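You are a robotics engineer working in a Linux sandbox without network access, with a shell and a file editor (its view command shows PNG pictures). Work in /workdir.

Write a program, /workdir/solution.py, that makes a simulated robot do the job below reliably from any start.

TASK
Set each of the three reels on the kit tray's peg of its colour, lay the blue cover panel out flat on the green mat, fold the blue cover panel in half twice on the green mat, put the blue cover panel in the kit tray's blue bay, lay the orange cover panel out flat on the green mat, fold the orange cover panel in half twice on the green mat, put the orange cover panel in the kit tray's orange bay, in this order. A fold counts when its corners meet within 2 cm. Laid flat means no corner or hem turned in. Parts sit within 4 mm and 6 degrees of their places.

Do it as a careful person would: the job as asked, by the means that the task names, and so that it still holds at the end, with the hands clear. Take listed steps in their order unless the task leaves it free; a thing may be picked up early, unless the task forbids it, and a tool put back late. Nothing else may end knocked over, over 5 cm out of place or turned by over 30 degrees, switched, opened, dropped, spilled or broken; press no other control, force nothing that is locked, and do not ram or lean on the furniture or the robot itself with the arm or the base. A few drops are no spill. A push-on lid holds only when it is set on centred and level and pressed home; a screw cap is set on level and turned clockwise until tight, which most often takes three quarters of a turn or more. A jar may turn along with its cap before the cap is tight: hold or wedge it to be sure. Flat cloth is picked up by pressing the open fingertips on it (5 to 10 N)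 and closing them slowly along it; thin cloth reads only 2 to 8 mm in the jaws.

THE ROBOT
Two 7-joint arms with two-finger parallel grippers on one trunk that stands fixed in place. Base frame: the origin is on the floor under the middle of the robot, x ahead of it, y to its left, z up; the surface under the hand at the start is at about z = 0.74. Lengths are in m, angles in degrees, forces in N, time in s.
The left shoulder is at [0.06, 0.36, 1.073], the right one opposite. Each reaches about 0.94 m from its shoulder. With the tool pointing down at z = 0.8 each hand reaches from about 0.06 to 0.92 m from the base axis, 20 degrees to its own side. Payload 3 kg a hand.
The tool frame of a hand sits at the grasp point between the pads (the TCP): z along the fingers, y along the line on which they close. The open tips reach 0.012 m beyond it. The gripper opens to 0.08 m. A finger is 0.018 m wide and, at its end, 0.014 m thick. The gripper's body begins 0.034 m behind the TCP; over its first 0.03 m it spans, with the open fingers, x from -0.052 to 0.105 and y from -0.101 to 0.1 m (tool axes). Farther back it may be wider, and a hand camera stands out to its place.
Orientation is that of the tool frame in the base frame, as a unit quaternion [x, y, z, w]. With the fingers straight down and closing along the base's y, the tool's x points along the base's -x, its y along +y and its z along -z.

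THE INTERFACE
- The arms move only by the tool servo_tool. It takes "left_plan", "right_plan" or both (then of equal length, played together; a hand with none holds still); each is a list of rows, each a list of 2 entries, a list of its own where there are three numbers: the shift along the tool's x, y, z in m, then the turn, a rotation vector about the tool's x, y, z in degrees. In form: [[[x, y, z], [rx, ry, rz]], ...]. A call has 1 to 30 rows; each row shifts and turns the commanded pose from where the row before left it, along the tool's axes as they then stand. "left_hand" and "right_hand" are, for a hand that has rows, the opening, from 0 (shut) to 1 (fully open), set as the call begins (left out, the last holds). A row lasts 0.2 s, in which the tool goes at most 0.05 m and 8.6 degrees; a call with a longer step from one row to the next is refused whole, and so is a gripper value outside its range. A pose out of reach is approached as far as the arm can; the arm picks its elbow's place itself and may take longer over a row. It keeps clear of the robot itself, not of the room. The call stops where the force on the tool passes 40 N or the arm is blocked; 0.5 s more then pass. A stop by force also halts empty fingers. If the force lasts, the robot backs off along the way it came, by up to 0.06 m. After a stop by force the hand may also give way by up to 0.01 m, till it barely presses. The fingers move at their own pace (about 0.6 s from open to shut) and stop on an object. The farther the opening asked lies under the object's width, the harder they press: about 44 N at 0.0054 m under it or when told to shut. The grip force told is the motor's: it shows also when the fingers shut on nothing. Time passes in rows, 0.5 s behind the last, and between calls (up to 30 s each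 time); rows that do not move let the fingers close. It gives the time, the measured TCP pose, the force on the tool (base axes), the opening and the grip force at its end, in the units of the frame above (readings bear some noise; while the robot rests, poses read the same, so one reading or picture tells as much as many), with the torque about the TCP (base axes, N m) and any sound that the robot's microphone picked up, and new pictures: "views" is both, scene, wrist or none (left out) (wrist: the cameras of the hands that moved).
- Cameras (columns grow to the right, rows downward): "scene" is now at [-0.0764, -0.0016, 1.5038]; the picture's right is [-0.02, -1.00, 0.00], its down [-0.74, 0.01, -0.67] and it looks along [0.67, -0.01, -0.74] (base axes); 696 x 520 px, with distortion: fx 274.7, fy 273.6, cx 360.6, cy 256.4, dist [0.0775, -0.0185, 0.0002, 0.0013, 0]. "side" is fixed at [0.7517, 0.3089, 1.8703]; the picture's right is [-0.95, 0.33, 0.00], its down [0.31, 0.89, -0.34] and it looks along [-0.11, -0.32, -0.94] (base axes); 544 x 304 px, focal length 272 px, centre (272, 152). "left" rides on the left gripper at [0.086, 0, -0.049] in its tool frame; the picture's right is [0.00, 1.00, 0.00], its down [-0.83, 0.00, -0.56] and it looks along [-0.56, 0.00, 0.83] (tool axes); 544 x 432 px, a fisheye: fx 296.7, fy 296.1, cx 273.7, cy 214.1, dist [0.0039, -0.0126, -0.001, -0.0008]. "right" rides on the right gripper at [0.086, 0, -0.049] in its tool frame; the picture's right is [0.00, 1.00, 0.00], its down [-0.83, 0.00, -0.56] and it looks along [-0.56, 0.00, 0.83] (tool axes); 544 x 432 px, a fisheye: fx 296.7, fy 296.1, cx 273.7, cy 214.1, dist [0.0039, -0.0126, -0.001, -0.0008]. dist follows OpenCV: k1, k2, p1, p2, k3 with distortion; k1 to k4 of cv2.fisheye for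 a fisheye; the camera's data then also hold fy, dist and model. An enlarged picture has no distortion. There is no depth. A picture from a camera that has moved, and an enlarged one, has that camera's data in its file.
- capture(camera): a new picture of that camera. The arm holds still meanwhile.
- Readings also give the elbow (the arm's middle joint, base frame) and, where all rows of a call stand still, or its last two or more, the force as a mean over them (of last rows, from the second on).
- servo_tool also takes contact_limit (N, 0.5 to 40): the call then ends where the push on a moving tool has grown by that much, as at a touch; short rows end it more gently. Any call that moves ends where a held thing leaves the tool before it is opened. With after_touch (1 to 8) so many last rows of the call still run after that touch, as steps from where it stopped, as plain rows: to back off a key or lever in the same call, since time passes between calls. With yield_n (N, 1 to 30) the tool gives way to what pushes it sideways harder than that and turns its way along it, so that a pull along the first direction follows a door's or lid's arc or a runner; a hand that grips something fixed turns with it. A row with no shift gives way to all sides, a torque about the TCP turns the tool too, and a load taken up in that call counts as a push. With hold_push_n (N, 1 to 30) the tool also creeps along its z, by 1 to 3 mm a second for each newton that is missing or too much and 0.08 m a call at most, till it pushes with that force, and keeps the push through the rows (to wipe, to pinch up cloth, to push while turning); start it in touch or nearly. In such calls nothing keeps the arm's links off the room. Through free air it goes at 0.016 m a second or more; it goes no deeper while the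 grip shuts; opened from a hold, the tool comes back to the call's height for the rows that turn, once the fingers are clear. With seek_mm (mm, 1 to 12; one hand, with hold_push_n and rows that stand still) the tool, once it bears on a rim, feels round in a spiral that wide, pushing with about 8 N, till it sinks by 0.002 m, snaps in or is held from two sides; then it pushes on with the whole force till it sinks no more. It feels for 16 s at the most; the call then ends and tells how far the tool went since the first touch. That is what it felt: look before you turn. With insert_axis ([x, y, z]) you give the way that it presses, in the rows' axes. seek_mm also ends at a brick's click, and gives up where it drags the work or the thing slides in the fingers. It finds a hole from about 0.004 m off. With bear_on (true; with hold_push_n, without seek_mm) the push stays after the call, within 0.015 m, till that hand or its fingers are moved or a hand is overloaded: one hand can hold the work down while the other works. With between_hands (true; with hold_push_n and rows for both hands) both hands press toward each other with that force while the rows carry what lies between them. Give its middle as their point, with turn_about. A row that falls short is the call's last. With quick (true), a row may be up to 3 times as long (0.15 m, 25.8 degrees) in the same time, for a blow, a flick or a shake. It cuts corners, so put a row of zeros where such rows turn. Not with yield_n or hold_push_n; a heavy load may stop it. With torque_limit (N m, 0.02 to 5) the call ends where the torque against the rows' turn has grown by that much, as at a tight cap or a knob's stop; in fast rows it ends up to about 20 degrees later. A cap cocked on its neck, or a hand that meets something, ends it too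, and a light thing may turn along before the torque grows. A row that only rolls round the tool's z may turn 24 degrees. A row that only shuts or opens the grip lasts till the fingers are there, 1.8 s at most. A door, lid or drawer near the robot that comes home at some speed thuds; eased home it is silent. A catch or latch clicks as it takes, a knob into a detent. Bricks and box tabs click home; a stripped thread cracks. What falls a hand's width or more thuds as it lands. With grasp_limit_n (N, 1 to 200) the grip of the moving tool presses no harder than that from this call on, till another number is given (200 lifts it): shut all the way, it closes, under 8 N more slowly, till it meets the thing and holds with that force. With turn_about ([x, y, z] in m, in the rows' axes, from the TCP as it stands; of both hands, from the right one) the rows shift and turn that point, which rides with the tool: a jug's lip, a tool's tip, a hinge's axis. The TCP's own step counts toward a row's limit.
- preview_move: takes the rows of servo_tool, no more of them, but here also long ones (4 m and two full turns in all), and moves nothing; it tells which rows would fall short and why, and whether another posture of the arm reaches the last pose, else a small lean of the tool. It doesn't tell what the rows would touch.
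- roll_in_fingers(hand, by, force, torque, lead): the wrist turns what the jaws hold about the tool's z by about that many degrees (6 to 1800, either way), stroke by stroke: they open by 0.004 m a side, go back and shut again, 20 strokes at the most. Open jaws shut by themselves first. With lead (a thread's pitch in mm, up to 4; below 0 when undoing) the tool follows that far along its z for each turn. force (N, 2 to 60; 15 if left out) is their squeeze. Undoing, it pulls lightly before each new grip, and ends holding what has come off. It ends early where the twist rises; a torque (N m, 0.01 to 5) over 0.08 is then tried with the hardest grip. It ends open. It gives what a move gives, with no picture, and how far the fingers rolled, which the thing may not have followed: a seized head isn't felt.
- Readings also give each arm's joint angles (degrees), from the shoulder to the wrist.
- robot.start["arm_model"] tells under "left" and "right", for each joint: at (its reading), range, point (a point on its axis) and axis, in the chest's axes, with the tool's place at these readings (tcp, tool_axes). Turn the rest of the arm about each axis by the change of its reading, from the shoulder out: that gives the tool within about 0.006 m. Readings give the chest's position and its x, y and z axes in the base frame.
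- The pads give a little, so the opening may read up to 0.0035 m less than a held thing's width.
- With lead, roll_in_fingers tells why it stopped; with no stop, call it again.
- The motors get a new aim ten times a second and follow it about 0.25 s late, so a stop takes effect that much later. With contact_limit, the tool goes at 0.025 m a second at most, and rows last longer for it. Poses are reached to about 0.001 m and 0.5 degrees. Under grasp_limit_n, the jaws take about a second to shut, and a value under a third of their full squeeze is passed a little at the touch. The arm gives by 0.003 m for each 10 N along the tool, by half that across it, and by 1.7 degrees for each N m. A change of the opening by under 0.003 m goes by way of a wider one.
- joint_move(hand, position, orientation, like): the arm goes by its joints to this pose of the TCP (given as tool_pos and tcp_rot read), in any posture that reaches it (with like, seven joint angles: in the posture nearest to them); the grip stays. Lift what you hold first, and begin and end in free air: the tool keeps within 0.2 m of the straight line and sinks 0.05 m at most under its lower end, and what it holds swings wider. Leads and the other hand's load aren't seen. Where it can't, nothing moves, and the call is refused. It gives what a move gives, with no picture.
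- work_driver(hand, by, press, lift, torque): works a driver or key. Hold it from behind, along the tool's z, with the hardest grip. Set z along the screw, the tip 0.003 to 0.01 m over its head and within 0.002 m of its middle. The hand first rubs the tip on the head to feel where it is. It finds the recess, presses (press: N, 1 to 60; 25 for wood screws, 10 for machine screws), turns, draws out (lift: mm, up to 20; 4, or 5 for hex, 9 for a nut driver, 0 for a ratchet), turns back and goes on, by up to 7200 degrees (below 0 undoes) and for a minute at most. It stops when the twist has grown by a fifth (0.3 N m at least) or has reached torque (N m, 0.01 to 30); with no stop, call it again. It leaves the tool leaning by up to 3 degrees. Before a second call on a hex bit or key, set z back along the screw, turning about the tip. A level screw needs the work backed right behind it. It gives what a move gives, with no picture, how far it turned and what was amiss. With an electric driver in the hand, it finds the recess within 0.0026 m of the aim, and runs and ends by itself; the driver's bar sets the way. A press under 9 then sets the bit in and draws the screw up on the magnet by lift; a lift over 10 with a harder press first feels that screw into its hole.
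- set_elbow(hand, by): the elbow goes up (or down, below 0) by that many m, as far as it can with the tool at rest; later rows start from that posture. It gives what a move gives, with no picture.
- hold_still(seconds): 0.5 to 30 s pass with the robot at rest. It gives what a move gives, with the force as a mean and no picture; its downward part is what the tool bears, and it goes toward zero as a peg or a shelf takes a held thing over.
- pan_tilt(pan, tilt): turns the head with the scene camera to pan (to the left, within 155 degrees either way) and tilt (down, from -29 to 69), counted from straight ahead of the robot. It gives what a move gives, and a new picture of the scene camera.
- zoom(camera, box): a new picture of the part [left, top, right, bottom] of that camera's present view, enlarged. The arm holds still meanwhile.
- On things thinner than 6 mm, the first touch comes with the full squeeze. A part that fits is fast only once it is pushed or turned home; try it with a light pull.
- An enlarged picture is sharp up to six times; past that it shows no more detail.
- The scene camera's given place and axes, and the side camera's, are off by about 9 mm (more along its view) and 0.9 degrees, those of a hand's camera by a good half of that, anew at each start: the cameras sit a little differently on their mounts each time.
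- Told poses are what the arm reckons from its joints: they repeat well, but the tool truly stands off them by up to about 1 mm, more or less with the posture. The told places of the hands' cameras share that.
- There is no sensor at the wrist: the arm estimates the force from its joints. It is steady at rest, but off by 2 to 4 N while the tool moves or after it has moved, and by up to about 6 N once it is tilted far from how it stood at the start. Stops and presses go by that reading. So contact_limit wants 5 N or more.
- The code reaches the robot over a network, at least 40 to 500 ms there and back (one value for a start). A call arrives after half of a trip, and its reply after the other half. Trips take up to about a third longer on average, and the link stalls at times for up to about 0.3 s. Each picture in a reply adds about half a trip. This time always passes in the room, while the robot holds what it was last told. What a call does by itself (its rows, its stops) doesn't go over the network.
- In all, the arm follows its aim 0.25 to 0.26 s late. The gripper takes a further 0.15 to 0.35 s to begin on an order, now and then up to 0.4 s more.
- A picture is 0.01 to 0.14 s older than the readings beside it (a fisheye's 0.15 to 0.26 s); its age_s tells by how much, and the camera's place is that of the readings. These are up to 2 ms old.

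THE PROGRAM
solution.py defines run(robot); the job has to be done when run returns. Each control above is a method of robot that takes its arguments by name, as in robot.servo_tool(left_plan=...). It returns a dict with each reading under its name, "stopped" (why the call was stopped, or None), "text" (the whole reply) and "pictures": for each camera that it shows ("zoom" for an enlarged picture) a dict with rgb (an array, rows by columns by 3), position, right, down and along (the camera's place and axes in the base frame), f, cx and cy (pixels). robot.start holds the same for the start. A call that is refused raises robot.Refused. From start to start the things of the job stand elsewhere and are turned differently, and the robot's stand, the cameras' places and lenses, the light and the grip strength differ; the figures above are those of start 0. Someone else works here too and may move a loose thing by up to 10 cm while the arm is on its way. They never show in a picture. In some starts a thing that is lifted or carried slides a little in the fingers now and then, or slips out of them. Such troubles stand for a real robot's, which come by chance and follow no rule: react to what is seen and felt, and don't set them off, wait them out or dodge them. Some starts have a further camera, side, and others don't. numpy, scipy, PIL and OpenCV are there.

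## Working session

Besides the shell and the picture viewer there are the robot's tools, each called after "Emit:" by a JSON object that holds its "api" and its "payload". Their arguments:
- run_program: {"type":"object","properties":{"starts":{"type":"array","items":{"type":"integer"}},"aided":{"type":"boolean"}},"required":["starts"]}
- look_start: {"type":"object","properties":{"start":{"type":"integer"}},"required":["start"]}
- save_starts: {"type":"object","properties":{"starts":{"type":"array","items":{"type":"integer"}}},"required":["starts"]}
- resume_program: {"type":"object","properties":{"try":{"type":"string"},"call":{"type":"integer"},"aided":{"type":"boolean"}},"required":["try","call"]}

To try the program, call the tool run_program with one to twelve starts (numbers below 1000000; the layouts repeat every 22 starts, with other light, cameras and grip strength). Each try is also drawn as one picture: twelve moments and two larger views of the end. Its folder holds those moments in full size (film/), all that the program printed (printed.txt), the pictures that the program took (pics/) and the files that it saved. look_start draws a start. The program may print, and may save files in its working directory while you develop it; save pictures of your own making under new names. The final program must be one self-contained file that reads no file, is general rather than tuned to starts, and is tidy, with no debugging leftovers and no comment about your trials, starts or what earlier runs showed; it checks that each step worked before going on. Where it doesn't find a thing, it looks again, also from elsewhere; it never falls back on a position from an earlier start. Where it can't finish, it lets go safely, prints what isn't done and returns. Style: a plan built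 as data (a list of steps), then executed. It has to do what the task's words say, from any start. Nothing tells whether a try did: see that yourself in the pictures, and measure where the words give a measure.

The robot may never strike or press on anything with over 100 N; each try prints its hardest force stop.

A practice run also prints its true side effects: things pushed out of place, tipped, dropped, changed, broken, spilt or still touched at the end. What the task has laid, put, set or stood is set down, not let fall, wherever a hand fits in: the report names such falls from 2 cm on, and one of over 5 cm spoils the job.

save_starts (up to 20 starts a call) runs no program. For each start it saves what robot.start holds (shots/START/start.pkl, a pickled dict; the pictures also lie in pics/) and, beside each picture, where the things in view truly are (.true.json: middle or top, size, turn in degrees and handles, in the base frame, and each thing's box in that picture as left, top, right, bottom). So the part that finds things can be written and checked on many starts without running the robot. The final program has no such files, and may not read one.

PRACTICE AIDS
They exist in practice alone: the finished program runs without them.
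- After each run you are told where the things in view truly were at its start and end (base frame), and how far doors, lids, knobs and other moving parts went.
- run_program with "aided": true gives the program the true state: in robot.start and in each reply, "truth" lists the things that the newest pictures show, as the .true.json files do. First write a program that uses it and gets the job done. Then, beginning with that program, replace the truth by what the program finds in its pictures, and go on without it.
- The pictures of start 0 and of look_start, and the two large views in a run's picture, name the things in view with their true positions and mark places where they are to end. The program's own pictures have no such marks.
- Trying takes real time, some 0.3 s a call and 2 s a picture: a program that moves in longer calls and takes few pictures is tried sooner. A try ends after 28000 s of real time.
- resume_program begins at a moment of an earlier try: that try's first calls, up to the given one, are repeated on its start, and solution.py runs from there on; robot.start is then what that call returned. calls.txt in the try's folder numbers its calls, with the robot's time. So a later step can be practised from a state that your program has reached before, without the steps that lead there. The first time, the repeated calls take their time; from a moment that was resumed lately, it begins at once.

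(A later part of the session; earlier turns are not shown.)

```bash
cd /workdir; cat src/a_base.py
```

```text
"""Kit job: three reels onto their pegs, two cover panels folded twice and put into their bays."""
import itertools
import math

import cv2
import numpy as np
from scipy.optimize import least_squares
from scipy.spatial.transform import Rotation

# Sizes of the furniture, the parts and the robot (m).
TABLE_Z, MAT_Z = 0.740, 0.742
MAT_HALF = np.array([0.160, 0.195])
MAT_LINES = np.linspace(-0.148, 0.148, 7), np.linspace(-0.183, 0.183, 8)
TABLE_FROM_MAT = np.array([[-0.19, -0.60], [0.51, 0.58]])
PANEL = np.array([0.28, 0.34])
LAYER = 0.0009
HANGING = 0.162  # length of a folded panel that hangs from the fingertips
TRAY_HALF = np.array([0.118, 0.206])
BAY_Z, STRIP_Z, PEG_Z = 0.744, 0.766, 0.810
BAY_AT = {'blue': -0.1155, 'orange': 0.1155}
BAY_MARK_HALF = np.array([0.088, 0.0665])
PEG_AT = {'blue': -0.0785, 'black': 0.0, 'orange': 0.0785}
REELS = {'orange': (0.018, 0.050), 'blue': (0.018, 0.050), 'black': (0.025, 0.034)}  # radius, height
HANDS = ('left', 'right')
SIDE = {'left': 1, 'right': -1}
SHOULDER = {hand: np.array([0.06, 0.36 * SIDE[hand]]) for hand in HANDS}
REACH = 0.77  # from the shoulder, with the tool upright near the table
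TIP = 0.0124  # height of the TCP when the fingertips touch a surface
GIVE = 0.0003  # how far the arm gives along the tool for each newton
CAMERA = np.array([0.086, 0, -0.049])
HAND_BOXES = np.array([[[-0.010, -0.060, -0.3], [0.010, 0.060, 0.012]], [[-0.052, -0.101, -0.3], [0.105, 0.101, -0.034]]])
DOWN = Rotation.from_quat([0, 1, 0, 0])
REST = [[0, 0, 0], [0, 0, 0]]
SQUARE = np.array([[-1, -1], [1, -1], [1, 1], [-1, 1]])  # near right, far right, far left, near left

# The outer fingertip's way at an edge that it turns up: inward and upward from the edge (m), and the hand's lean.
PEEL_SINGLE = [(-0.007, 0, 2), (0.002, 0, 2), (0.004, 0.004, 2), (0.008, 0.011, 2), (0.015, 0.018, 2), (0.019, 0.005, 2)]
PEEL_HEM = [(-0.007, 0, 2), (0.004, 0, 2), (0.007, 0.004, 4), (0.010, 0.010, 8), (0.016, 0.017, 10), (0.020, 0.005, 10)]
PEEL_CREASE = [(-0.008, 0, 2), (0.004, 0, 2), (0.007, 0.004, 4), (0.011, 0.010, 8), (0.018, 0.017, 10), (0.024, 0.004, 10)]
TUNE = dict(bend=38, slack=0.005, limit=3, depth=0.038, pin=8, comb=True, pitch=8, jaws=0.039, over=0.012, lean=22, deep=0.019, inset=0.0175, aim=(0.0, 0.002), end=0.032, aside=0.0, rise=0.0, step=0.012, near_pitch=-8)


class Trouble(Exception):
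    """A step did not go as it should."""


def length(v):
    return float(np.linalg.norm(v))


def unit(v):
    return np.asarray(v, float) / length(v)


def heading(v):
    return math.degrees(math.atan2(v[1], v[0]))


def towards(degrees):
    return np.array([math.cos(math.radians(degrees)), math.sin(math.radians(degrees))])


def turned(points, degrees):
    return np.asarray(points, float) @ np.array([towards(degrees), towards(degrees + 90)])


def wrap(degrees, middle=0.0, period=360.0):
    return (degrees - middle + period / 2) % period - period / 2 + middle


def ring(radius, count=12):
    return radius * np.array([towards(360 * i / count) for i in range(count)])


def at_height(xy, z):
    xy = np.asarray(xy, float)
    return np.concatenate([xy, np.broadcast_to(z, xy.shape[:-1])[..., None]], -1)


def pose(xy, z, yaw=0.0, pitch=0.0, roll=0.0):
    """Tool pointing down. At yaw 0 the camera is on the robot's side and the jaws close along y;
    a positive pitch swings the fingers to the camera's side."""
    return np.array([xy[0], xy[1], z, yaw, pitch, roll], float)


def raised(q, dz, shift=(0, 0)):
    return q + [*shift, dz, 0, 0, 0]


def attitude(q):
    return Rotation.from_euler('z', q[3], degrees=True) * DOWN * Rotation.from_euler('YX', q[4:], degrees=True)


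def tip_height(pitch):
    """Height of the TCP when the tips of the pitched fingers touch a surface."""
    return TIP * math.cos(math.radians(pitch)) + 0.009 * abs(math.sin(math.radians(pitch)))


def reach(hand, xy):
    return length(np.asarray(xy)[:2] - SHOULDER[hand])


def stretch(hand, q):
    """How far the wrist is from the shoulder."""
    return reach(hand, q[:3] - attitude(q).apply((0, 0, 0.19)))


def easy_yaw(hand, xy):
    """The yaw in the middle of the wrist's range, which spans 164 degrees to either side."""
    return heading(np.asarray(xy)[:2] - SHOULDER[hand]) - 45 * SIDE[hand]


def twist(hand, q):
    return abs(wrap(q[3] - easy_yaw(hand, q)))


def clearance(q, points):
    """How far the open hand stays from these points on its way down to a pose."""
    local = attitude(q).inv().apply(points - q[:3])
    return min(np.maximum(low - local, local - high).max(1).min() for low, high in HAND_BOXES)


def linkage(model, joints):
    """Place and axes of the tool, and place of the elbow, at these joint angles, relative to the chest."""
    turns = Rotation.from_rotvec(np.radians(joints - model['at'])[:, None] * model['axis']).as_matrix()
    axes, shift, points = np.eye(3), np.zeros(3), []
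    for turn, point in zip(turns, model['point']):
        points.append(axes @ point + shift)
        axes = axes @ turn
        shift = points[-1] - axes @ point
    return axes @ model['tcp'] + shift, axes @ np.transpose(model['tool_axes']), points[3]


class Arms:
    """Moves the two hands through poses given in the base frame."""

    def __init__(self, robot):
        self.robot = robot
        self.state = dict(robot.start)
        self.middle = 0.0

    def call(self, control, **arguments):
        try:
            reply = getattr(self.robot, control)(**arguments)
        except self.robot.Refused as refusal:
            raise Trouble(f'{control} was refused: {refusal}') from refusal
        self.state.update(reply)
        return reply

    def at(self, hand):
        place, turn = self.state[hand + '_tool_pos'], Rotation.from_quat(self.state[hand + '_tcp_rot'])
        yaw = wrap(heading(turn.as_matrix()[:2, 1]) - 90, easy_yaw(hand, place))
        tilt = (attitude(pose(place, 0, yaw)).inv() * turn).as_euler('YXZ', degrees=True)
        return np.array([*place, yaw, *tilt[:2]])

    def width(self, hand):
        return self.state[hand + '_gripper_width']

    def push(self, hand):
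        return self.state[hand + '_ft_force'][2]

    def play(self, ways, rest=0, jaws=None, **options):
        """One row from each pose of a hand's way to the next. Tells why it stopped, if it did."""
        rows = {}
        for hand, way in ways.items():
            rows[hand] = []
            for a, b in zip(way[:-1], way[1:]):
                back = attitude(a).inv()
                rows[hand].append([back.apply(b[:3] - a[:3]).tolist(),
                                   (back * attitude(b)).as_rotvec(degrees=True).tolist()])
            rows[hand] += [REST] * rest
            if jaws is not None:
                options[hand + '_hand'] = float(np.clip(jaws / 0.08, 0, 1))
        for first in range(0, max(map(len, rows.values())), 30):
            reply = self.call('servo_tool', **{hand + '_plan': r[first:first + 30] for hand, r in rows.items()}, **options)
            if reply['stopped']:
                return reply['stopped']
        return None

    def glide(self, goals, step=0.045, turn=8.0, **options):
        """Goes through each hand's list of poses in straight lines, the hands in step."""
        ways = {hand: [self.at(hand)] for hand in goals}
        for leg in zip(*goals.values()):
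            leg = [pose(q, q[2], wrap(q[3], easy_yaw(hand, q)), *q[4:]) for hand, q in zip(goals, leg)]
            shifts = [goal - way[-1] for goal, way in zip(leg, ways.values())]
            count = max(max(length(d[:3]) / step, length(d[3:]) / turn) for d in shifts)
            for goal, way in zip(leg, ways.values()):
                way.extend(np.linspace(way[-1], goal, max(1, math.ceil(count - 1e-6)) + 1)[1:])
        return self.play(ways, **options)

    def move(self, goals, **options):
        """A glide that has to arrive."""
        stopped = self.glide(goals, **options)
        if stopped:
            raise Trouble('a move was ' + stopped)
        for hand, way in goals.items():
            if length(self.at(hand)[:3] - way[-1][:3]) > 0.012:
                raise Trouble(f'the {hand} hand fell short of {np.round(way[-1], 3)}')

    def go(self, hand, *way, **options):
        self.move({hand: way}, **options)

    def feel(self, hand, goal):
        """Down to a pose, slowly. Tells whether something firm stopped the hand before it."""
        for _ in range(4):
            before = self.at(hand)[2]
            if not self.glide({hand: [goal]}, contact_limit=6) or self.at(hand)[2] < goal[2] + 0.002:
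                return False
            if self.push(hand) > 5 or before - self.at(hand)[2] < 0.002:
                break
        return True

    def wait(self, hands, rows=1, **options):
        return self.play({hand: [] for hand in hands}, rest=rows, **options)

    def lift(self, hands, z, **options):
        """Straight up to that height, unless the hand is higher already."""
        goals = {hand: [raised(self.at(hand), z - self.at(hand)[2])] for hand in hands if self.at(hand)[2] < z - 0.005}
        if goals:
            self.glide(goals, **options)

    def posture(self, hand, q):
        """Joint angles for a pose. The elbow stays upright unless the wrist would then be nearly straight,
        where it chatters on contact and has little room to turn; it never comes close to the room's wall."""
        model, chest, wanted = self.robot.start['arm_model'][hand], self.state['chest position'], attitude(q).as_matrix()
        low, high = np.transpose(model['range'])

        def misfit(joints):
            place, axes, elbow = linkage(model, joints)
            return np.concatenate([300 * (place + chest - q[:3]), 40 * (axes - wanted).ravel(),
                                   0.2 * np.maximum(0, np.maximum(low + 12 - joints, joints - high + 12)),
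                                   [0.02 * joints[2], 0.2 * max(0, TUNE['bend'] - joints[5]), 100 * max(0, self.middle - 0.48 - elbow[1])]])

        out = -SIDE[hand] * heading(q[:2] - SHOULDER[hand])
        roll = out + SIDE[hand] * wrap(q[3], easy_yaw(hand, q))
        guesses = [out, 10, 0, 115, 0, 55, roll], [out - 50, 40, 50, 135, -90, 40, roll + 30]
        fits = [least_squares(misfit, np.clip(guess, low + 1, high - 1), bounds=(low, high), max_nfev=30) for guess in guesses]
        return min(fits, key=lambda fit: fit.cost).x

    def travel(self, goals, jaws=None, work=None):
        """Empty hands, above everything on the table, by their joints, into postures that suit the poses of their work."""
        self.lift(goals, 0.86)
        if jaws is not None and any(abs(self.width(hand) - jaws) > 0.003 for hand in goals):
            self.wait(goals, 1, jaws=jaws)
        for hand, q in goals.items():
            like = self.posture(hand, (work or goals)[hand]).tolist()
            try:
                stopped = self.call('joint_move', hand=hand, position=q[:3].tolist(), like=like,
                                    orientation=attitude(q).as_quat().tolist())['stopped']
            except Trouble:
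                stopped = True
            if stopped:
                self.go(hand, q)

    def park(self, hands=HANDS):
        """Clear of the table, of the other arm and of the head camera's view."""
        goals = {'left': pose((0.48, self.middle + 0.55), 1.15, -45), 'right': pose((0.53, self.middle - 0.32), 1.17, 70)}
        self.travel({hand: goals[hand] for hand in hands if length(self.at(hand)[:3] - goals[hand][:3]) > 0.05})

    def alone(self, hand, q, jaws=None, work=None):
        """One hand travels once the other is out of the way."""
        self.park([other for other in HANDS if other != hand])
        self.travel({hand: q}, jaws, None if work is None else {hand: work})
```

```bash
cd /workdir; cat src/g_cloth.py src/z_plan.py src/d_bench.py
```

```text
def see_panel(bench, colour, whole_table=True, hint=0.0):
    """The panel's outline by the head camera: anywhere left of the tray, or more exactly on the mat."""
    low, high = (bench.mat - (0.25, 0.24), bench.table[1]) if whole_table else (bench.mat - 0.22, bench.mat + 0.22)
    sheet = find_sheet(bench.eyes.head(low, high), colour, low, high, hint)
    if sheet is None:
        raise Trouble(f'the {colour} panel is not to be seen')
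    return sheet


def see_from_above(bench, colour, xy, hint):
    """The outline of a folded panel, free of the error that its thickness causes in a slanting view."""
    yaw = wrap(hint + 90, easy_yaw('right', xy), 180)
    xy = SHOULDER['right'] + unit(xy - SHOULDER['right']) * min(reach('right', xy), 0.7)
    sheet = find_sheet(bench.eyes.above('right', xy, 0.28, yaw), colour, xy - 0.24, xy + 0.24, hint, MAT_Z + 0.003)
    if sheet is None:
        raise Trouble(f'the {colour} panel is not to be seen')
    return sheet


def sink(arms, depths, rows):
    return arms.play({hand: np.linspace(arms.at(hand), raised(arms.at(hand), -depth), rows + 1) for hand, depth in depths.items()}, rest=2)


def press(arms, touches, jaws, force):
    """Sets the open fingertips down in the poses where they just touch, and loads them with that force."""
    arms.move({hand: [raised(q, 0.05), raised(q, 0.02)] for hand, q in touches.items()}, jaws=jaws)
    for _ in range(3):
        arms.move({hand: [raised(q, 0.007), raised(q, 0.002)] for hand, q in touches.items()})
        stopped = sink(arms, {hand: arms.at(hand)[2] - q[2] + force * GIVE for hand, q in touches.items()}, 5)
        for _ in range(2):
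            if not stopped and any(abs(arms.push(hand) - force) > 2.8 for hand in touches):
                stopped = sink(arms, {hand: np.clip((force - arms.push(hand)) * GIVE, -0.001, 0.002) for hand in touches}, 2)
        if not stopped:
            return
    raise Trouble('the fingertips do not come to rest on the cloth')


def slide(bench, sheet, goal, turn, beyond=0.0):
    """Presses two fingertips on a flat panel, as far ahead as can be, and draws it along. Tells whether there was a way."""
    arms, shift, things = bench.arms, goal - sheet.middle, bench.obstacles()
    ahead = heading(shift)
    follow = lambda xy: np.array([sheet.middle + s * shift + turned(xy - sheet.middle, s * turn) for s in np.linspace(0, 1, 9)])
    options = []
    for x, y, yaw in itertools.product(np.arange(-0.15, 0.151, 0.01), np.arange(-0.15, 0.151, 0.01), (0, 90)):
        spot = sheet.middle + turned((x, y), sheet.yaw)
        off = turned(spot - sheet.middle, -ahead) - (min(0.17, 2 * length(shift)), 0)
        options.append((length(off * (1, 2)) + 0.03 * abs(towards(sheet.yaw + yaw + 90) @ towards(ahead)), spot, sheet.yaw + yaw))
    best = (np.inf, None, None)
    for cost, spot, yaw in sorted(options, key=lambda option: option[0]):
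        if cost > best[0]:
            break
        tips = [spot + side * 0.047 * towards(yaw + 90) for side in (1, -1)]
        tracks = np.concatenate([follow(tip) for tip in tips])
        level = bench.on_mat(tracks)
        if (level.min() < 0.011 and level.max() > -0.011 or tracks[:, 0].min() < max(beyond, bench.table[0, 0] + 0.02)
                or min(map(sheet.inside, tips)) < 0.015):
            continue
        for hand, half in itertools.product(HANDS, (0, 180)):
            way = [pose(xy, bench.floor(tips[0]) + TIP + LAYER, yaw + half + turn * i / 8) for i, xy in enumerate(follow(spot))]
            reaches = [reach(hand, q) for q in way]
            outward = level.min() > 0 and reaches[-1] > reaches[0]
            extra = max(0, 0.56 - min(reaches)) * (3 if outward else 0.3) + twist(hand, way[4]) / 1e4
            if (cost + extra < best[0] and max(reaches) < REACH and max(twist(hand, q) for q in way) < 140
                    and min(clearance(q, things) for q in way) > 0.008):
                best = cost + extra, hand, way
    _, hand, way = best
    if hand is None:
        return False
    arms.alone(hand, pose(way[0], 0.86, way[0][3]), jaws=0.08)
    press(arms, {hand: way[0]}, 0.08, 6)
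    arms.glide({hand: [pose(way[-1], arms.at(hand)[2], way[-1][3])]}, step=0.012, turn=3, hold_push_n=7)
    arms.park([hand])
    return True


def bring(bench, sheet, goal, beyond=0.0):
    """Slides the panel to that place, square to the mat, or as much of the way as the hands can."""
    turn = wrap(-sheet.yaw + 90 * (sheet.size[0] > sheet.size[1]), 0, 180)
    if not any(slide(bench, sheet, sheet.middle + share * (goal - sheet.middle), share * turn, beyond) for share in (1, 0.7, 0.4)):
        raise Trouble('there is no way to slide the panel')


def pinch(bench, touches, jaws=0.055, force=8):
    """Gathers a pleat of one layer between the fingertips."""
    arms = bench.arms
    press(arms, touches, jaws, force)
    bench.picked.update(touches)
    arms.wait(touches, 1, jaws=0, grasp_limit_n=1.5 * force)
    arms.wait(touches, 2, jaws=0, grasp_limit_n=200)
    if not all(0.0008 < arms.width(hand) < 0.016 for hand in touches):
        raise Trouble('the fingers did not get hold of the cloth')


def draw_onto_mat(bench, sheet):
    """Turns up the middle of the edge that lies along the mat, and draws the panel over the mat's rim by it."""
    arms = bench.arms
    edge = sheet.edge(sheet.middle, -90)
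    hand = 'right' if reach('right', edge) < REACH else 'left'
    hold = Hold(edge, sheet.yaw + 90, sheet.yaw, 0, TABLE_Z)
    peel(bench, {hand: hold}, PEEL_SINGLE, 0.044)
    end = Hold(bench.mat - (0, PANEL[1] / 2 + 0.006), 90, 0, 0)
    arms.go(hand, hold.pose(0.024, 0.016), hold.pose(-0.07, 0.016), step=0.01)
    arms.go(hand, end.pose(0.07, 0.015), end.pose(0.02, 0.006, 10), step=0.02)
    arms.wait([hand], 1, jaws=0.008)
    bench.picked.clear()
    arms.go(hand, end.pose(0.012, 0.010, 5), end.pose(-0.003, 0.02), step=0.008, jaws=0.035)
    arms.park()


def lay_flat(bench, colour):
    """Draws the panel from its place on the table onto the mat, till it lies there open and square."""
    arms, mat = bench.arms, bench.mat
    arms.park()
    for _ in range(3 * (colour == 'blue')):
        other = see_panel(bench, 'orange')
        if (other.rim - mat)[:, 0].min() > 0.125 and bench.on_mat(other.rim).max() < 0.005:
            break
        bring(bench, other, mat + (0.285, 0.39), beyond=mat[0] + 0.10)
    for _ in range(10):
        sheet = see_panel(bench, colour)
        x, y = sheet.middle - mat
        if bench.on_mat(sheet.rim).min() > -0.012:
            if not see_panel(bench, colour, whole_table=False).is_flat():
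                raise Trouble(f'the {colour} panel does not lie open')
            return
        if bench.on_mat(sheet.rim).max() < 0.006:
            if abs(x) < 0.03 and bench.on_mat(sheet.rim).max() < -0.016:
                draw_onto_mat(bench, sheet)
            else:
                bring(bench, sheet, mat + (0, 0.405))
        elif abs(x) < 0.05 and y < 0.335:
            bring(bench, sheet, mat)
        else:
            bring(bench, sheet, mat + (-0.015, min(y, 0.315)))
    raise Trouble(f'the {colour} panel does not come onto the mat')


def fold_once(bench, colour):
    """Lifts the panel by both ends of its middle line and lays it down doubled, the crease to the right."""
    arms, mat = bench.arms, bench.mat
    arms.park()
    sheet = see_panel(bench, colour, whole_table=False)
    if sheet.area < 0.93 * PANEL.prod():
        raise Trouble(f'the {colour} panel does not lie open')
    near, far = (sheet.edge(sheet.middle + shift * towards(sheet.yaw + 90), sheet.yaw + way) - TUNE['inset'] * towards(sheet.yaw + way)
                 for way, shift in zip((180, 0), TUNE['aim']))
    middle, half, line = (near + far) / 2, length(far - near) / 2, heading(far - near)
    far_hand = 'right' if reach('left', near) > 0.43 else 'left'

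    def hands(xy, z, yaw=0.0):
        ends = {hand: yaw + 180 * (hand != far_hand) for hand in HANDS}
        return {hand: pose(xy + half * towards(way), z, way + 180, -TUNE['pitch']) for hand, way in ends.items()}

    def both(*stages, **options):
        arms.move({hand: [stage[hand] for stage in stages] for hand in HANDS}, **options)

    arms.travel(hands(middle, 0.87, line), jaws=TUNE['jaws'])
    pinch(bench, hands(middle, MAT_Z + LAYER + tip_height(TUNE['pitch']), line), TUNE['jaws'])
    handy = np.clip(-0.03, mat[1] - 0.08, mat[1] + 0.10)
    end = np.array([bench.table[0, 0] - TUNE['over'] + TUNE['inset'] + half, handy - PANEL[1] / 4])
    both(hands(middle, 0.80, line), *(hands(end + (0, y), z) for y, z in
                                      ((0.07, 0.915), (0.21, 0.92), (0.17, 0.885), (0.04, 0.78), (0, 0.765))), step=0.025)
    bench.let_go(HANDS, jaws=0.06)
    arms.park()
    bench.cloth = see_from_above(bench, colour, end + (0, PANEL[1] / 4), 0)
    if not 0.45 < bench.cloth.area / PANEL.prod() < 0.56:
        raise Trouble('the first fold is poor')


def peel(bench, holds, way, jaws):
    """One finger of each hand pushes the edge up and over, with all its layers; then the other finger shuts on it."""
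    arms = bench.arms
    poses = lambda spot, gap: {hand: hold.pose(*spot, gap) for hand, hold in holds.items()}
    touches = poses(way[0], jaws)
    arms.park([hand for hand in HANDS if hand not in holds])
    arms.travel({hand: raised(q, 0.11, -0.05 * (len(holds) - 1) * towards(q[3])) for hand, q in touches.items()}, jaws=jaws)
    press(arms, touches, jaws, 4)
    sunk = {hand: arms.at(hand)[2] - q[2] for hand, q in touches.items()}
    for spot in way[1:]:
        arms.glide({hand: [raised(q, sunk[hand] * (spot[1] == 0))] for hand, q in poses(spot, jaws).items()}, step=0.004, turn=4)
    shut_on(bench, holds, way[-1], jaws)


def shut_on(bench, holds, spot, jaws):
    """The inner finger of each hand shuts on the outer one, which stays where it is."""
    arms = bench.arms
    poses = lambda gap: {hand: hold.pose(*spot, gap) for hand, hold in holds.items()}
    bench.picked.update(poses(0))
    for gap in jaws * np.array([0.75, 0.5, 0.25, 0]):
        arms.play({hand: [poses(gap + jaws / 4)[hand], q] for hand, q in poses(gap).items()}, rest=1, jaws=gap, grasp_limit_n=200)
    arms.wait(holds, 2, jaws=0)
    if not all(0.0008 < arms.width(hand) < 0.008 for hand in holds):
        raise Trouble('the fingers did not get hold of the cloth')


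def take_hem(bench, holds, overhangs):
    """One finger of each hand goes under the hem that hangs over the table's edge and lifts it into the jaws."""
    arms, lean, deep = bench.arms, TUNE['lean'], TUNE['deep']
    ways = {}
    for hand, hold in holds.items():
        touch = min(-0.004, (deep - 0.003) * math.tan(math.radians(lean)) - overhangs[hand])
        spots = [(touch - 0.016, 0.03), (touch - 0.016, -deep), (touch, -deep), (min(-0.004, touch + 0.005), -0.010),
                 (-0.003, -0.002), (0.002, 0.005), (0.005, 0.010)]
        ways[hand] = [hold.pose(*spot, lean, 0.08) for spot in spots]
    arms.travel({hand: raised(hold.pose(0.03, 0.12), 0, (0, 0.05 * SIDE[hand])) for hand, hold in holds.items()}, jaws=0.08)
    arms.move({hand: way[:2] for hand, way in ways.items()}, step=0.025, rest=1)
    arms.move({hand: way[2:] for hand, way in ways.items()}, step=0.005, rest=1)
    shut_on(bench, holds, (0.005, 0.010, lean), 0.08)


def fold_again(bench, colour):
    """Takes the doubled panel's near hem in both hands and lays it over onto the far one."""
    arms, sheet, rim = bench.arms, bench.cloth, bench.table[0, 0]
    far, near = sheet.corners[2:]
    ys = {'right': near[1] - 0.152, 'left': near[1] - 0.021}
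    holds = {hand: Hold(np.array([rim, y]), 0, -90 * SIDE[hand], -13, TABLE_Z) for hand, y in ys.items()}
    overhangs = {hand: rim - sheet.edge(np.array([rim + 0.05, y]), 180)[0] for hand, y in ys.items()}
    take_hem(bench, holds, overhangs)
    ends = {hand: sheet.edge(np.array([rim + 0.2, y]), 0)[0] - rim - TUNE['end'] for hand, y in ys.items()}
    aside = far[1] - near[1]

    def both(*stages, **options):
        arms.move({hand: [hold.pose(share * ends[hand] + along, up, lean, aside=aside * min(1, 1.3 * share)) for share, along, up, lean in stages]
                   for hand, hold in holds.items()}, rest=1, **options)

    for stages in ([(0, 0.030, 0.040, 15), (0, 0.082, 0.090, 5)], [(0.5, 0, 0.126, 0)], [(1, -0.078, 0.084, -5)], [(1, -0.025, 0.036, -12)],
                   [(1, -0.008, 0.017, -16), (1, 0, 0.010, -18)]):
        both(*stages, step=TUNE['step'])
    both((1, 0, 0.010, -18), jaws=0.008)
    both((1, 0.004, 0.014, -12), (1, 0.018, 0.027, -5), step=0.008, jaws=0.035)
    bench.picked.clear()
    both((1, 0.018, 0.06, 0), (0.5, 0, 0.13, 0))
    bench.cloth = see_from_above(bench, colour, far + turned((-0.07, -0.085), sheet.yaw), 0)
    if not 0.21 < bench.cloth.area / PANEL.prod() < 0.3:
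        raise Trouble('the second fold is poor')


def stow(bench, colour):
    """Takes the folded panel by its first crease and trails it into its bay."""
    arms = bench.arms
    bench.overview()
    packet = see_from_above(bench, colour, bench.cloth.middle, 0)
    trail = best_trail(bench, bench.tray, colour, packet.middle, packet.yaw - 90)
    if trail is None:
        raise Trouble(f'the hand has no room at the {colour} bay')
    turn = packet.yaw - 90 - trail.out
    middle = packet.middle + turned((packet.local(packet.rim)[:, 0].max() - packet.size[0] / 2, 0), packet.yaw)
    hold = Hold(packet.edge(middle + turned(trail.shift, turn), packet.yaw - 90), packet.yaw + 90, trail.yaw + turn, trail.pitch)
    peel(bench, {'right': hold}, PEEL_CREASE, 0.05)
    high = hold.pose(0.144, HANGING + 0.076, 0)
    arms.go('right', hold.pose(0.064, 0.046, 0), hold.pose(0.144, HANGING + 0.006, 0), high, step=0.025)
    arms.go('right', pose(trail.way[0], high[2], trail.yaw, trail.pitch), step=0.025)
    arms.go('right', *trail.way, step=0.018, rest=1)
    arms.wait(['right'], 1, jaws=0.01)
    bench.picked.clear()
    arms.go('right', *trail.leave, step=0.008, jaws=0.03)
    arms.lift(['right'], 0.86)
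    bench.cloth = see_from_above(bench, colour, bench.tray.place((0, BAY_AT[colour])), trail.out + 90)


def make_plan():
    """The job as a list of steps: what is to be done, by which function, with which arguments."""
    plan = [('find the mat', Bench.find_mat, ())]
    plan += [(f'set reel {number} of {len(REELS)} on its peg', set_reel, ()) for number in range(1, len(REELS) + 1)]
    plan += [('make room on the mat', clear_mat, ())]
    for colour in ('blue', 'orange'):
        plan += [(f'lay the {colour} panel out flat on the mat', lay_flat, (colour,)),
                 (f'fold the {colour} panel in half', fold_once, (colour,)),
                 (f'fold the {colour} panel in half again', fold_again, (colour,)),
                 (f'put the {colour} panel in its bay', stow, (colour,))]
    return plan + [('put the tray back', return_tray, ())]


def carry_out(bench, name, action, arguments, attempts=4):
    for _ in range(attempts):
        try:
            action(bench, *arguments)
            return True
        except Trouble as trouble:
            print(f'{name}: {trouble}')
            bench.recover()
    return False


def run(robot):
    bench = Bench(robot)
    plan = make_plan()
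    for number, step in enumerate(plan):
        if not carry_out(bench, *step):
            print('Not done:', '; '.join(name for name, _, _ in plan[number:]))
            break
    else:
        print('The job is done.')
    carry_out(bench, 'clear the hands', lambda b: b.arms.park(), (), 2)


class Bench:
    """The robot at the table, and what it knows of the things there."""

    def __init__(self, robot):
        self.arms = Arms(robot)
        self.eyes = Eyes(self.arms)
        self.mat = self.table = self.tray = self.tray_home = None
        self.reels = {}  # colour: where it stands on the table
        self.mounted = set()
        self.cloth = None  # the outline of the panel in work, as last seen
        self.picked = {}  # hand: the pose in which it took what it holds
        self.looks = 0

    def find_mat(self):
        if self.looks:
            self.eyes.wide = self.arms.call('pan_tilt', pan=8 * (-1) ** self.looks, tilt=48)['pictures']['scene']
        self.looks += 1
        self.mat = self.eyes.calibrate(rise=0.03 * (self.looks - 1))
        self.table = self.mat + TABLE_FROM_MAT
        self.arms.middle = self.mat[1]

    def on_mat(self, xy):
        """How far within the mat's edge a point is."""
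        return (MAT_HALF - np.abs(np.asarray(xy)[..., :2] - self.mat)).min(-1)

    def floor(self, xy):
        return MAT_Z if self.on_mat(xy) > 0 else TABLE_Z

    def rise(self, tray):
        """By how much the mat lifts the tray."""
        return (MAT_Z - TABLE_Z) * min(1.0, 3 * np.mean(self.on_mat(tray.walls()) > 0))

    def overview(self):
        """Looks over the whole table and finds the tray."""
        self.arms.park()
        view = self.eyes.head(*self.table)
        if not (self.track_tray(view, 0.3) if self.tray else None):
            self.tray = search_tray(view, *self.table)
            if not self.track_tray(view, 0.3):
                raise Trouble('the tray is not to be seen')
        return view

    def track_tray(self, view, within=0.04):
        """Renews the tray's pose: by its two thread reels once they are on, as panels will hide the frames."""
        rise, tray = self.rise(self.tray), None
        if {'blue', 'orange'} <= self.mounted:
            blue, orange = (find_reel(view, colour, self.tray.peg(colour) - within, self.tray.peg(colour) + within, STRIP_Z + rise)
                            for colour in ('blue', 'orange'))
            if blue is not None and orange is not None and abs(length(orange - blue) - 2 * PEG_AT['orange']) < 0.008:
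                tray = Tray((blue + orange) / 2, heading(orange - blue))
        tray = tray or fit_tray(view, self.tray, rise)
        self.tray = tray or self.tray
        return tray is not None

    def obstacles(self, without=None, tray=None):
        """The highest points of what stands on the table, and the room's wall at its right end."""
        tray = tray or self.tray
        points = [at_height(tray.walls(), STRIP_Z + 0.002),
                  at_height(np.linspace(self.table[0], (self.table[1, 0], self.table[0, 1]), 24) - (0, 0.015), 0.9)]
        for colour, (radius, height) in REELS.items():
            points.append(at_height(tray.peg(colour) + ring(radius if colour in self.mounted else 0.004), PEG_Z + 0.008))
            if colour in self.reels and colour != without:
                points.append(at_height(self.reels[colour] + ring(radius), MAT_Z + height))
        return np.concatenate(points)

    def let_go(self, hands, jaws=0.08, z=0.86):
        self.arms.wait(hands, 1, jaws=jaws)
        self.picked = {hand: q for hand, q in self.picked.items() if hand not in hands}
        self.arms.lift(hands, z)

    def recover(self):
        """After trouble: sets down what is still held where it was taken, and clears the hands."""
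        held = {hand: q for hand, q in self.picked.items() if self.arms.width(hand) > 0.0008}
        if held:
            heights = {hand: max(self.arms.at(hand)[2] - q[2], 0.006) for hand, q in held.items()}
            self.arms.glide({hand: [raised(q, heights[hand]), raised(q, 0.012)] for hand, q in held.items()}, step=0.025)
            self.arms.glide({hand: [raised(q, 0.001)] for hand, q in held.items()}, contact_limit=6)
        for hand in HANDS:
            if hand in self.picked or self.arms.at(hand)[2] < 0.85:
                self.let_go([hand], jaws=self.arms.width(hand) + 0.02)
```

```bash
cd /workdir; cat src/b_eyes.py src/c_find.py
```

```text
class View:
    """A picture and the geometry of its camera, whose mounting error (shift, turn) is taken out."""

    def __init__(self, picture, error):
        self.picture = picture
        self.told = np.array([picture['right'], picture['down'], picture['along']], float)
        self.place = picture['position'] + error[:3] @ self.told
        self.axes = Rotation.from_rotvec(error[3:]).as_matrix() @ self.told

    def pixels(self, points):
        """Column and row of each point; far outside the picture for those that the lens cannot see."""
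        p = self.picture
        x, y, z = np.moveaxis((points - self.place) @ self.axes.T, -1, 0)
        aside = np.hypot(x, y) + 1e-12
        angle = np.arctan2(aside, z)
        k = p.get('dist', np.zeros(5))
        if p.get('model') == 'fisheye':
            gain = angle * np.polyval([*k[3::-1], 1], angle ** 2)
        else:
            slope = np.tan(np.minimum(angle, 1.1))
            gain = slope * np.polyval([k[1], k[0], 1], slope ** 2)
        spots = np.stack([p['cx'] + p['f'] * gain * x / aside, p['cy'] + p.get('fy', p['f']) * gain * y / aside], -1)
        return np.where(angle[..., None] < 1.05, spots, -1e4)

    def colours(self, points):
        spots = self.pixels(points).astype(np.float32)
        return cv2.remap(self.picture['rgb'], spots[..., 0], spots[..., 1], cv2.INTER_LINEAR).astype(np.float32)

    def onto(self, points, z):
        """Where the lines of sight through these points meet the level z."""
        rays = np.asarray(points) - self.place
        return self.place[:2] + rays[..., :2] * (z - self.place[2]) / rays[..., 2:]


class Chart:
    """A level rectangle of the room as a view shows it, straightened: columns along x, rows along y."""

    def __init__(self, view, low, high, z, grain):
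        self.low, self.grain = np.asarray(low, float), grain
        xs, ys = (np.arange(a, b, grain) for a, b in zip(low, high))
        self.xy = np.stack(np.meshgrid(xs, ys), -1)
        self.rgb = view.colours(at_height(self.xy, z))
        self.bright = self.rgb.mean(-1)

    def disc(self, across):
        return cv2.getStructuringElement(cv2.MORPH_ELLIPSE, (2 * round(across / self.grain / 2) + 1,) * 2)

    def mask(self, colour):
        return tinted(self.rgb, colour).astype(np.uint8)

    def opened(self, mask, across):
        """Without whatever is narrower than that."""
        return cv2.morphologyEx(mask, cv2.MORPH_OPEN, self.disc(across))

    def closed(self, mask, across):
        return cv2.morphologyEx(mask, cv2.MORPH_CLOSE, self.disc(across))

    def outlines(self, mask):
        """The rims of the mask's patches, the largest first."""
        rims = cv2.findContours(mask, cv2.RETR_EXTERNAL, cv2.CHAIN_APPROX_NONE)[0]
        return [self.low + self.grain * rim[:, 0] for rim in sorted(rims, key=cv2.contourArea, reverse=True)]


def tinted(rgb, colour):
    """Which pixels have that colour, in any light."""
    total = rgb.sum(-1)
    if colour == 'black':
        return (total > 0) & (rgb.max(-1) < 75) & (np.ptp(rgb, axis=-1) < 18)
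    channel, least = {'orange': (0, 0.22), 'green': (1, 0.065), 'blue': (2, 0.13)}[colour]
    return 1.5 * rgb[..., channel] - 0.5 * total > least * (total + 30)


def find_mat(view, low, high):
    """The mat's middle, from its near, far and right edges; a panel may hide the left one."""
    chart = Chart(view, low, high, MAT_Z, 0.002)
    green = chart.xy[chart.opened(chart.closed(chart.mask('green'), 0.004), 0.008) > 0]
    if len(green) < 2000:
        raise Trouble('the green mat is not to be seen')
    green = green[np.all(np.abs(green - np.median(green, 0)) < 2 * MAT_HALF, 1)]
    return np.array([(green[:, 0].min() + green[:, 0].max()) / 2, green[:, 1].min() + MAT_HALF[1]])


def grid_marks(view, near):
    """Points on the mat's printed lines: where each seems to be, across which axis its line lies, and how far out."""
    middle = find_mat(view, near - MAT_HALF - 0.06, near + MAT_HALF + 0.06)
    chart = Chart(view, middle - MAT_HALF - 0.01, middle + MAT_HALF + 0.01, MAT_Z, 0.001)
    bare = cv2.erode(chart.closed(chart.mask('green'), 0.005), chart.disc(0.010)) > 0
    marks = []
    for axis in (0, 1):
        blur = lambda wide: cv2.GaussianBlur(chart.bright, (0, 0), sigmaX=(wide, 4)[axis], sigmaY=(4, wide)[axis])
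        ridge = (blur(1.0) + 5) / (blur(2.5) + 5) - 1
        before, after = np.roll(ridge, 1, 1 - axis), np.roll(ridge, -1, 1 - axis)
        crest = bare & (ridge > 0.003 + 4 * np.median(np.abs(ridge[bare]))) & (ridge > before) & (ridge >= after)
        crest &= np.indices(ridge.shape)[axis] % 8 == 0
        xy = chart.xy[crest]
        xy[:, axis] += chart.grain * (after - before)[crest] / (2 * (2 * ridge - before - after)[crest])
        lines = middle[axis] + MAT_LINES[axis]
        nearest = np.abs(xy[:, axis, None] - lines).argmin(1)
        marks += [(*p, axis, MAT_LINES[axis][i]) for p, i in zip(xy, nearest) if abs(p[axis] - lines[i]) < 0.014]
    return np.reshape(marks, (-1, 4))


def calibrate(sightings, mat):
    """The mat's middle and each camera's mounting error, from (camera, picture, grid marks) of several views."""
    cameras = sorted({camera for camera, _, _ in sightings})
    spread = np.tile([0.006] * 3 + [0.012] * 3, len(cameras))

    def misfit(guess):
        errors = dict(zip(cameras, guess[2:].reshape(-1, 6)))
        parts = [guess[2:] / spread * 0.5]
        for camera, picture, marks in sightings:
            view = View(picture, errors[camera])
            rays = (at_height(marks[:, :2], MAT_Z) - picture['position']) @ view.told.T @ view.axes
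            off = view.onto(view.place + rays, MAT_Z) - guess[:2]
            parts.append((np.where(marks[:, 2], off[:, 1], off[:, 0]) - marks[:, 3]) / 0.001)
        return np.concatenate(parts)

    guess = np.concatenate([mat, np.zeros_like(spread)])
    for loss in ('soft_l1', 'cauchy'):
        fit = least_squares(misfit, guess, loss=loss, f_scale=0.7, x_scale=0.01)
        guess = fit.x
    if min(len(marks) for _, _, marks in sightings) < 40 or np.median(np.abs(fit.fun)) > 0.8:
        raise Trouble("the cameras do not agree on the mat's grid")
    return guess[:2], dict(zip(cameras, guess[2:].reshape(-1, 6)))


class Eyes:
    """Takes pictures with the head camera and the hand cameras."""

    def __init__(self, arms):
        self.arms = arms
        self.errors = {camera: np.zeros(6) for camera in ('scene', *HANDS)}
        self.wide = arms.state['pictures']['scene']

    def camera(self, name):
        return View(self.arms.call('capture', camera=name)['pictures'][name], self.errors[name])

    def head(self, low, high):
        """An enlarged picture of that rectangle of the table."""
        spots = View(self.wide, self.errors['scene']).pixels(at_height(np.where(SQUARE > 0, high, low), MAT_Z))
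        last = np.array(self.wide['rgb'].shape[1::-1]) - 1
        box = np.clip([spots.min(0) - 4, spots.max(0) + 4], 0, last)
        return View(self.arms.call('zoom', camera='scene', box=box.astype(int).ravel().tolist())['pictures']['zoom'],
                    self.errors['scene'])

    def above(self, hand, xy, height, yaw, pitch=25.0):
        """A picture from straight above a place."""
        q = pose(xy, MAT_Z + height, yaw, pitch)
        q[:3] -= attitude(q).apply(CAMERA)
        self.arms.alone(hand, q, jaws=0.08)
        return self.camera(hand)

    def calibrate(self, rise):
        """Finds the mat and, on its printed grid, how each camera really sits. Gives the mat's middle."""
        self.arms.park()
        mat = find_mat(self.camera('scene'), (0.2, -0.6), (1.0, 0.6))
        views = [('scene', self.head(mat - 0.22, mat + 0.22))]
        for hand, yaw, back in (('left', -90, 0.04), ('right', 180, 0.05), ('right', 0, 0.05)):
            self.arms.alone(hand, pose(mat - back * towards(yaw), 0.95 + rise, yaw), jaws=0.08)
            views.append((hand, self.camera(hand)))
        sightings = [(camera, view.picture, grid_marks(View(view.picture, np.zeros(6)), mat)) for camera, view in views]
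        mat, self.errors = calibrate(sightings, mat)
        return mat


class Tray:
    """The tray's pose. Its x runs along the pegs, its y from the blue bay to the orange one."""

    def __init__(self, middle, yaw):
        self.middle, self.yaw = np.asarray(middle, float), yaw

    def place(self, points):
        return self.middle + turned(points, self.yaw)

    def local(self, xy):
        return turned(np.asarray(xy) - self.middle, -self.yaw)

    def peg(self, colour):
        return self.place((PEG_AT[colour], 0))

    def corners(self):
        return self.place(TRAY_HALF * SQUARE)

    def walls(self):
        corners = self.corners()
        return np.concatenate([np.linspace(a, b, 20, endpoint=False) for a, b in zip(corners, np.roll(corners, 1, 0))])

    def apart(self, other):
        return np.linalg.norm(self.corners() - other.corners(), axis=1).max()

    def gap(self, xy):
        """How far outside the tray's walls a point is."""
        return (np.abs(self.local(xy)) - TRAY_HALF).max(-1)


def bay_marks(view, low, high, rise, grain):
    """The thin blue and orange lines that a view shows, as masks of a chart of the bays' floor."""
    chart = Chart(view, low, high, BAY_Z + rise, grain)
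    masks = {colour: chart.mask(colour) for colour in BAY_AT}
    return chart, {colour: mask & ~cv2.dilate(chart.opened(mask, 0.016), chart.disc(0.008)) for colour, mask in masks.items()}


def search_tray(view, low, high):
    """A rough pose: where the two coloured frames on the bays' floor match best."""
    chart, masks = bay_marks(view, low, high, 0, 0.002)
    masks = {colour: cv2.resize(mask.astype(np.float32), None, fx=1 / 3, fy=1 / 3, interpolation=cv2.INTER_AREA)
             for colour, mask in masks.items()}
    best = (-1, None)
    for yaw in range(0, 360, 3):
        match = 0
        for colour, mask in masks.items():
            frame = np.zeros((81, 81), np.float32)
            corners = turned(BAY_MARK_HALF * SQUARE + (0, BAY_AT[colour]), yaw) / 0.006 + 40
            cv2.polylines(frame, [np.int32(np.round(corners))], True, 1)
            match = match + np.sqrt(np.abs(cv2.filter2D(mask, -1, cv2.blur(frame, (2, 2)), borderType=cv2.BORDER_CONSTANT)))
        _, most, _, spot = cv2.minMaxLoc(match)
        if most > best[0]:
            best = most, Tray(chart.low + 0.006 * np.array(spot), yaw)
    return best[1]


def fit_tray(view, near, rise):
    """The exact pose close to a rough one, or None if the frames are not there."""
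    chart, masks = bay_marks(view, near.middle - 0.24, near.middle + 0.24, rise, 0.001)
    xy = np.concatenate([chart.xy[mask > 0][::5] for mask in masks.values()])
    bays = np.concatenate([np.tile((0, BAY_AT[colour]), (len(chart.xy[mask > 0][::5]), 1)) for colour, mask in masks.items()])
    beyond = lambda guess: np.abs(Tray(guess[:2], guess[2]).local(xy) - bays) - BAY_MARK_HALF
    guess = np.array([*near.middle, near.yaw])
    for band in (0.02, 0.008, 0.005):
        close = np.abs(beyond(guess).max(1)) < band
        sides = beyond(guess)[close].argmax(1)
        if min(np.sum(sides == 0), np.sum(sides == 1)) < 120:
            return None
        guess = least_squares(lambda g: beyond(g)[close].max(1), guess, loss='soft_l1', f_scale=0.003, x_scale=[1, 1, 400]).x
    off = np.abs(beyond(guess).max(1))
    return Tray(guess[:2], guess[2]) if np.sum(off < 0.005) > 0.85 * np.sum(off < 0.015) else None


def reel_shows(view, colour, xy, foot):
    """Whether an upright reel's white top and, unless seen from right above, its coloured side are at that place."""
    radius, height = REELS[colour]
    top = view.colours(at_height(xy + ring(0.66 * radius, 24)[None], foot + height))
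    white = top.min(-1)
    if white.min() < 0.55 * np.percentile(top.max(-1), 75) or white.min() < 45:
        return False
    sight = view.place - (*xy, foot + height)
    if np.hypot(*sight[:2]) < 0.55 * sight[2]:
        return True
    facing = xy + np.array([0.92 * radius * towards(heading(sight) + a) for a in (-25, 0, 25)])
    side = view.colours(np.stack([at_height(facing, foot + share * height) for share in (0.3, 0.45, 0.6)]))
    return tinted(side, colour).mean() > 0.65


def find_reel(view, colour, low, high, foot):
    """The middle of an upright reel, by the dark bore in its white top, or None."""
    chart = Chart(view, np.asarray(low) - 0.02, np.asarray(high) + 0.02, foot + REELS[colour][1], 0.001)
    white = cv2.GaussianBlur(chart.rgb.min(-1), (0, 0), 1.5)
    around = np.min([np.roll(white, np.int32(np.round(step)), (0, 1)) for step in ring(11)], 0)
    depth = ((around - white) / (around + 20))[20:-20, 20:-20]
    peaks = np.argwhere((depth > 0.2) & (depth == cv2.dilate(depth, chart.disc(0.02))))
    for row, column in sorted(peaks + 20, key=lambda p: -depth[p[0] - 20, p[1] - 20]):
        patch = np.s_[row - 9:row + 10, column - 9:column + 10]
        dark = np.clip(0.7 * around[row, column] + 0.3 * white[row, column] - white[patch], 0, None) * chart.disc(0.018)
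        xy = np.average(chart.xy[patch].reshape(-1, 2), 0, np.minimum(dark, 0.5 * dark.max()).ravel())
        if reel_shows(view, colour, xy, foot):
            return xy
    return None


class Sheet:
    """The outline of a panel, flat or folded, taken as a four-cornered thing turned about as hinted."""

    def __init__(self, rim, hint=0.0):
        self.rim = rim
        self.area = cv2.contourArea(np.float32(rim))
        yaw = wrap(cv2.minAreaRect(np.float32(rim))[2], hint, 90)
        self.corners = rim[np.argmax(turned(rim, -yaw) @ SQUARE.T, 0)]
        self.middle = self.corners.mean(0)
        self.yaw = heading(self.corners[[1, 2]].sum(0) - self.corners[[0, 3]].sum(0))
        self.size = np.ptp(self.local(rim), axis=0)

    def local(self, xy):
        return turned(np.asarray(xy) - self.middle, -self.yaw)

    def inside(self, xy):
        """How far within the outline a point is."""
        return cv2.pointPolygonTest(np.float32(self.rim), tuple(map(float, xy)), True)

    def edge(self, start, direction):
        """Where a line from a point within leaves the outline."""
        local = turned(self.rim - start, -direction)
        return start + local[np.abs(local[:, 1]) < 0.004, 0].max() * towards(direction)

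    def is_flat(self):
        """Spread to its full size, with all four corners out."""
        diagonals = np.linalg.norm(self.corners[:2] - self.corners[2:], axis=1)
        return (self.area > 0.965 * PANEL.prod() and diagonals.sum() > 2 * length(PANEL) - 0.014
                and self.size.prod() < 1.2 * PANEL.prod())


def find_sheet(view, colour, low, high, hint=0.0, z=MAT_Z + LAYER):
    """The largest patch of that colour, or None if it is too small to be a panel."""
    chart = Chart(view, low, high, z, 0.001)
    mask = chart.closed(chart.mask(colour), 0.004)
    rims = chart.outlines(mask & cv2.dilate(chart.opened(mask, 0.014), chart.disc(0.010)))
    return Sheet(rims[0], hint) if rims and cv2.contourArea(np.float32(rims[0])) > 0.008 else None
```

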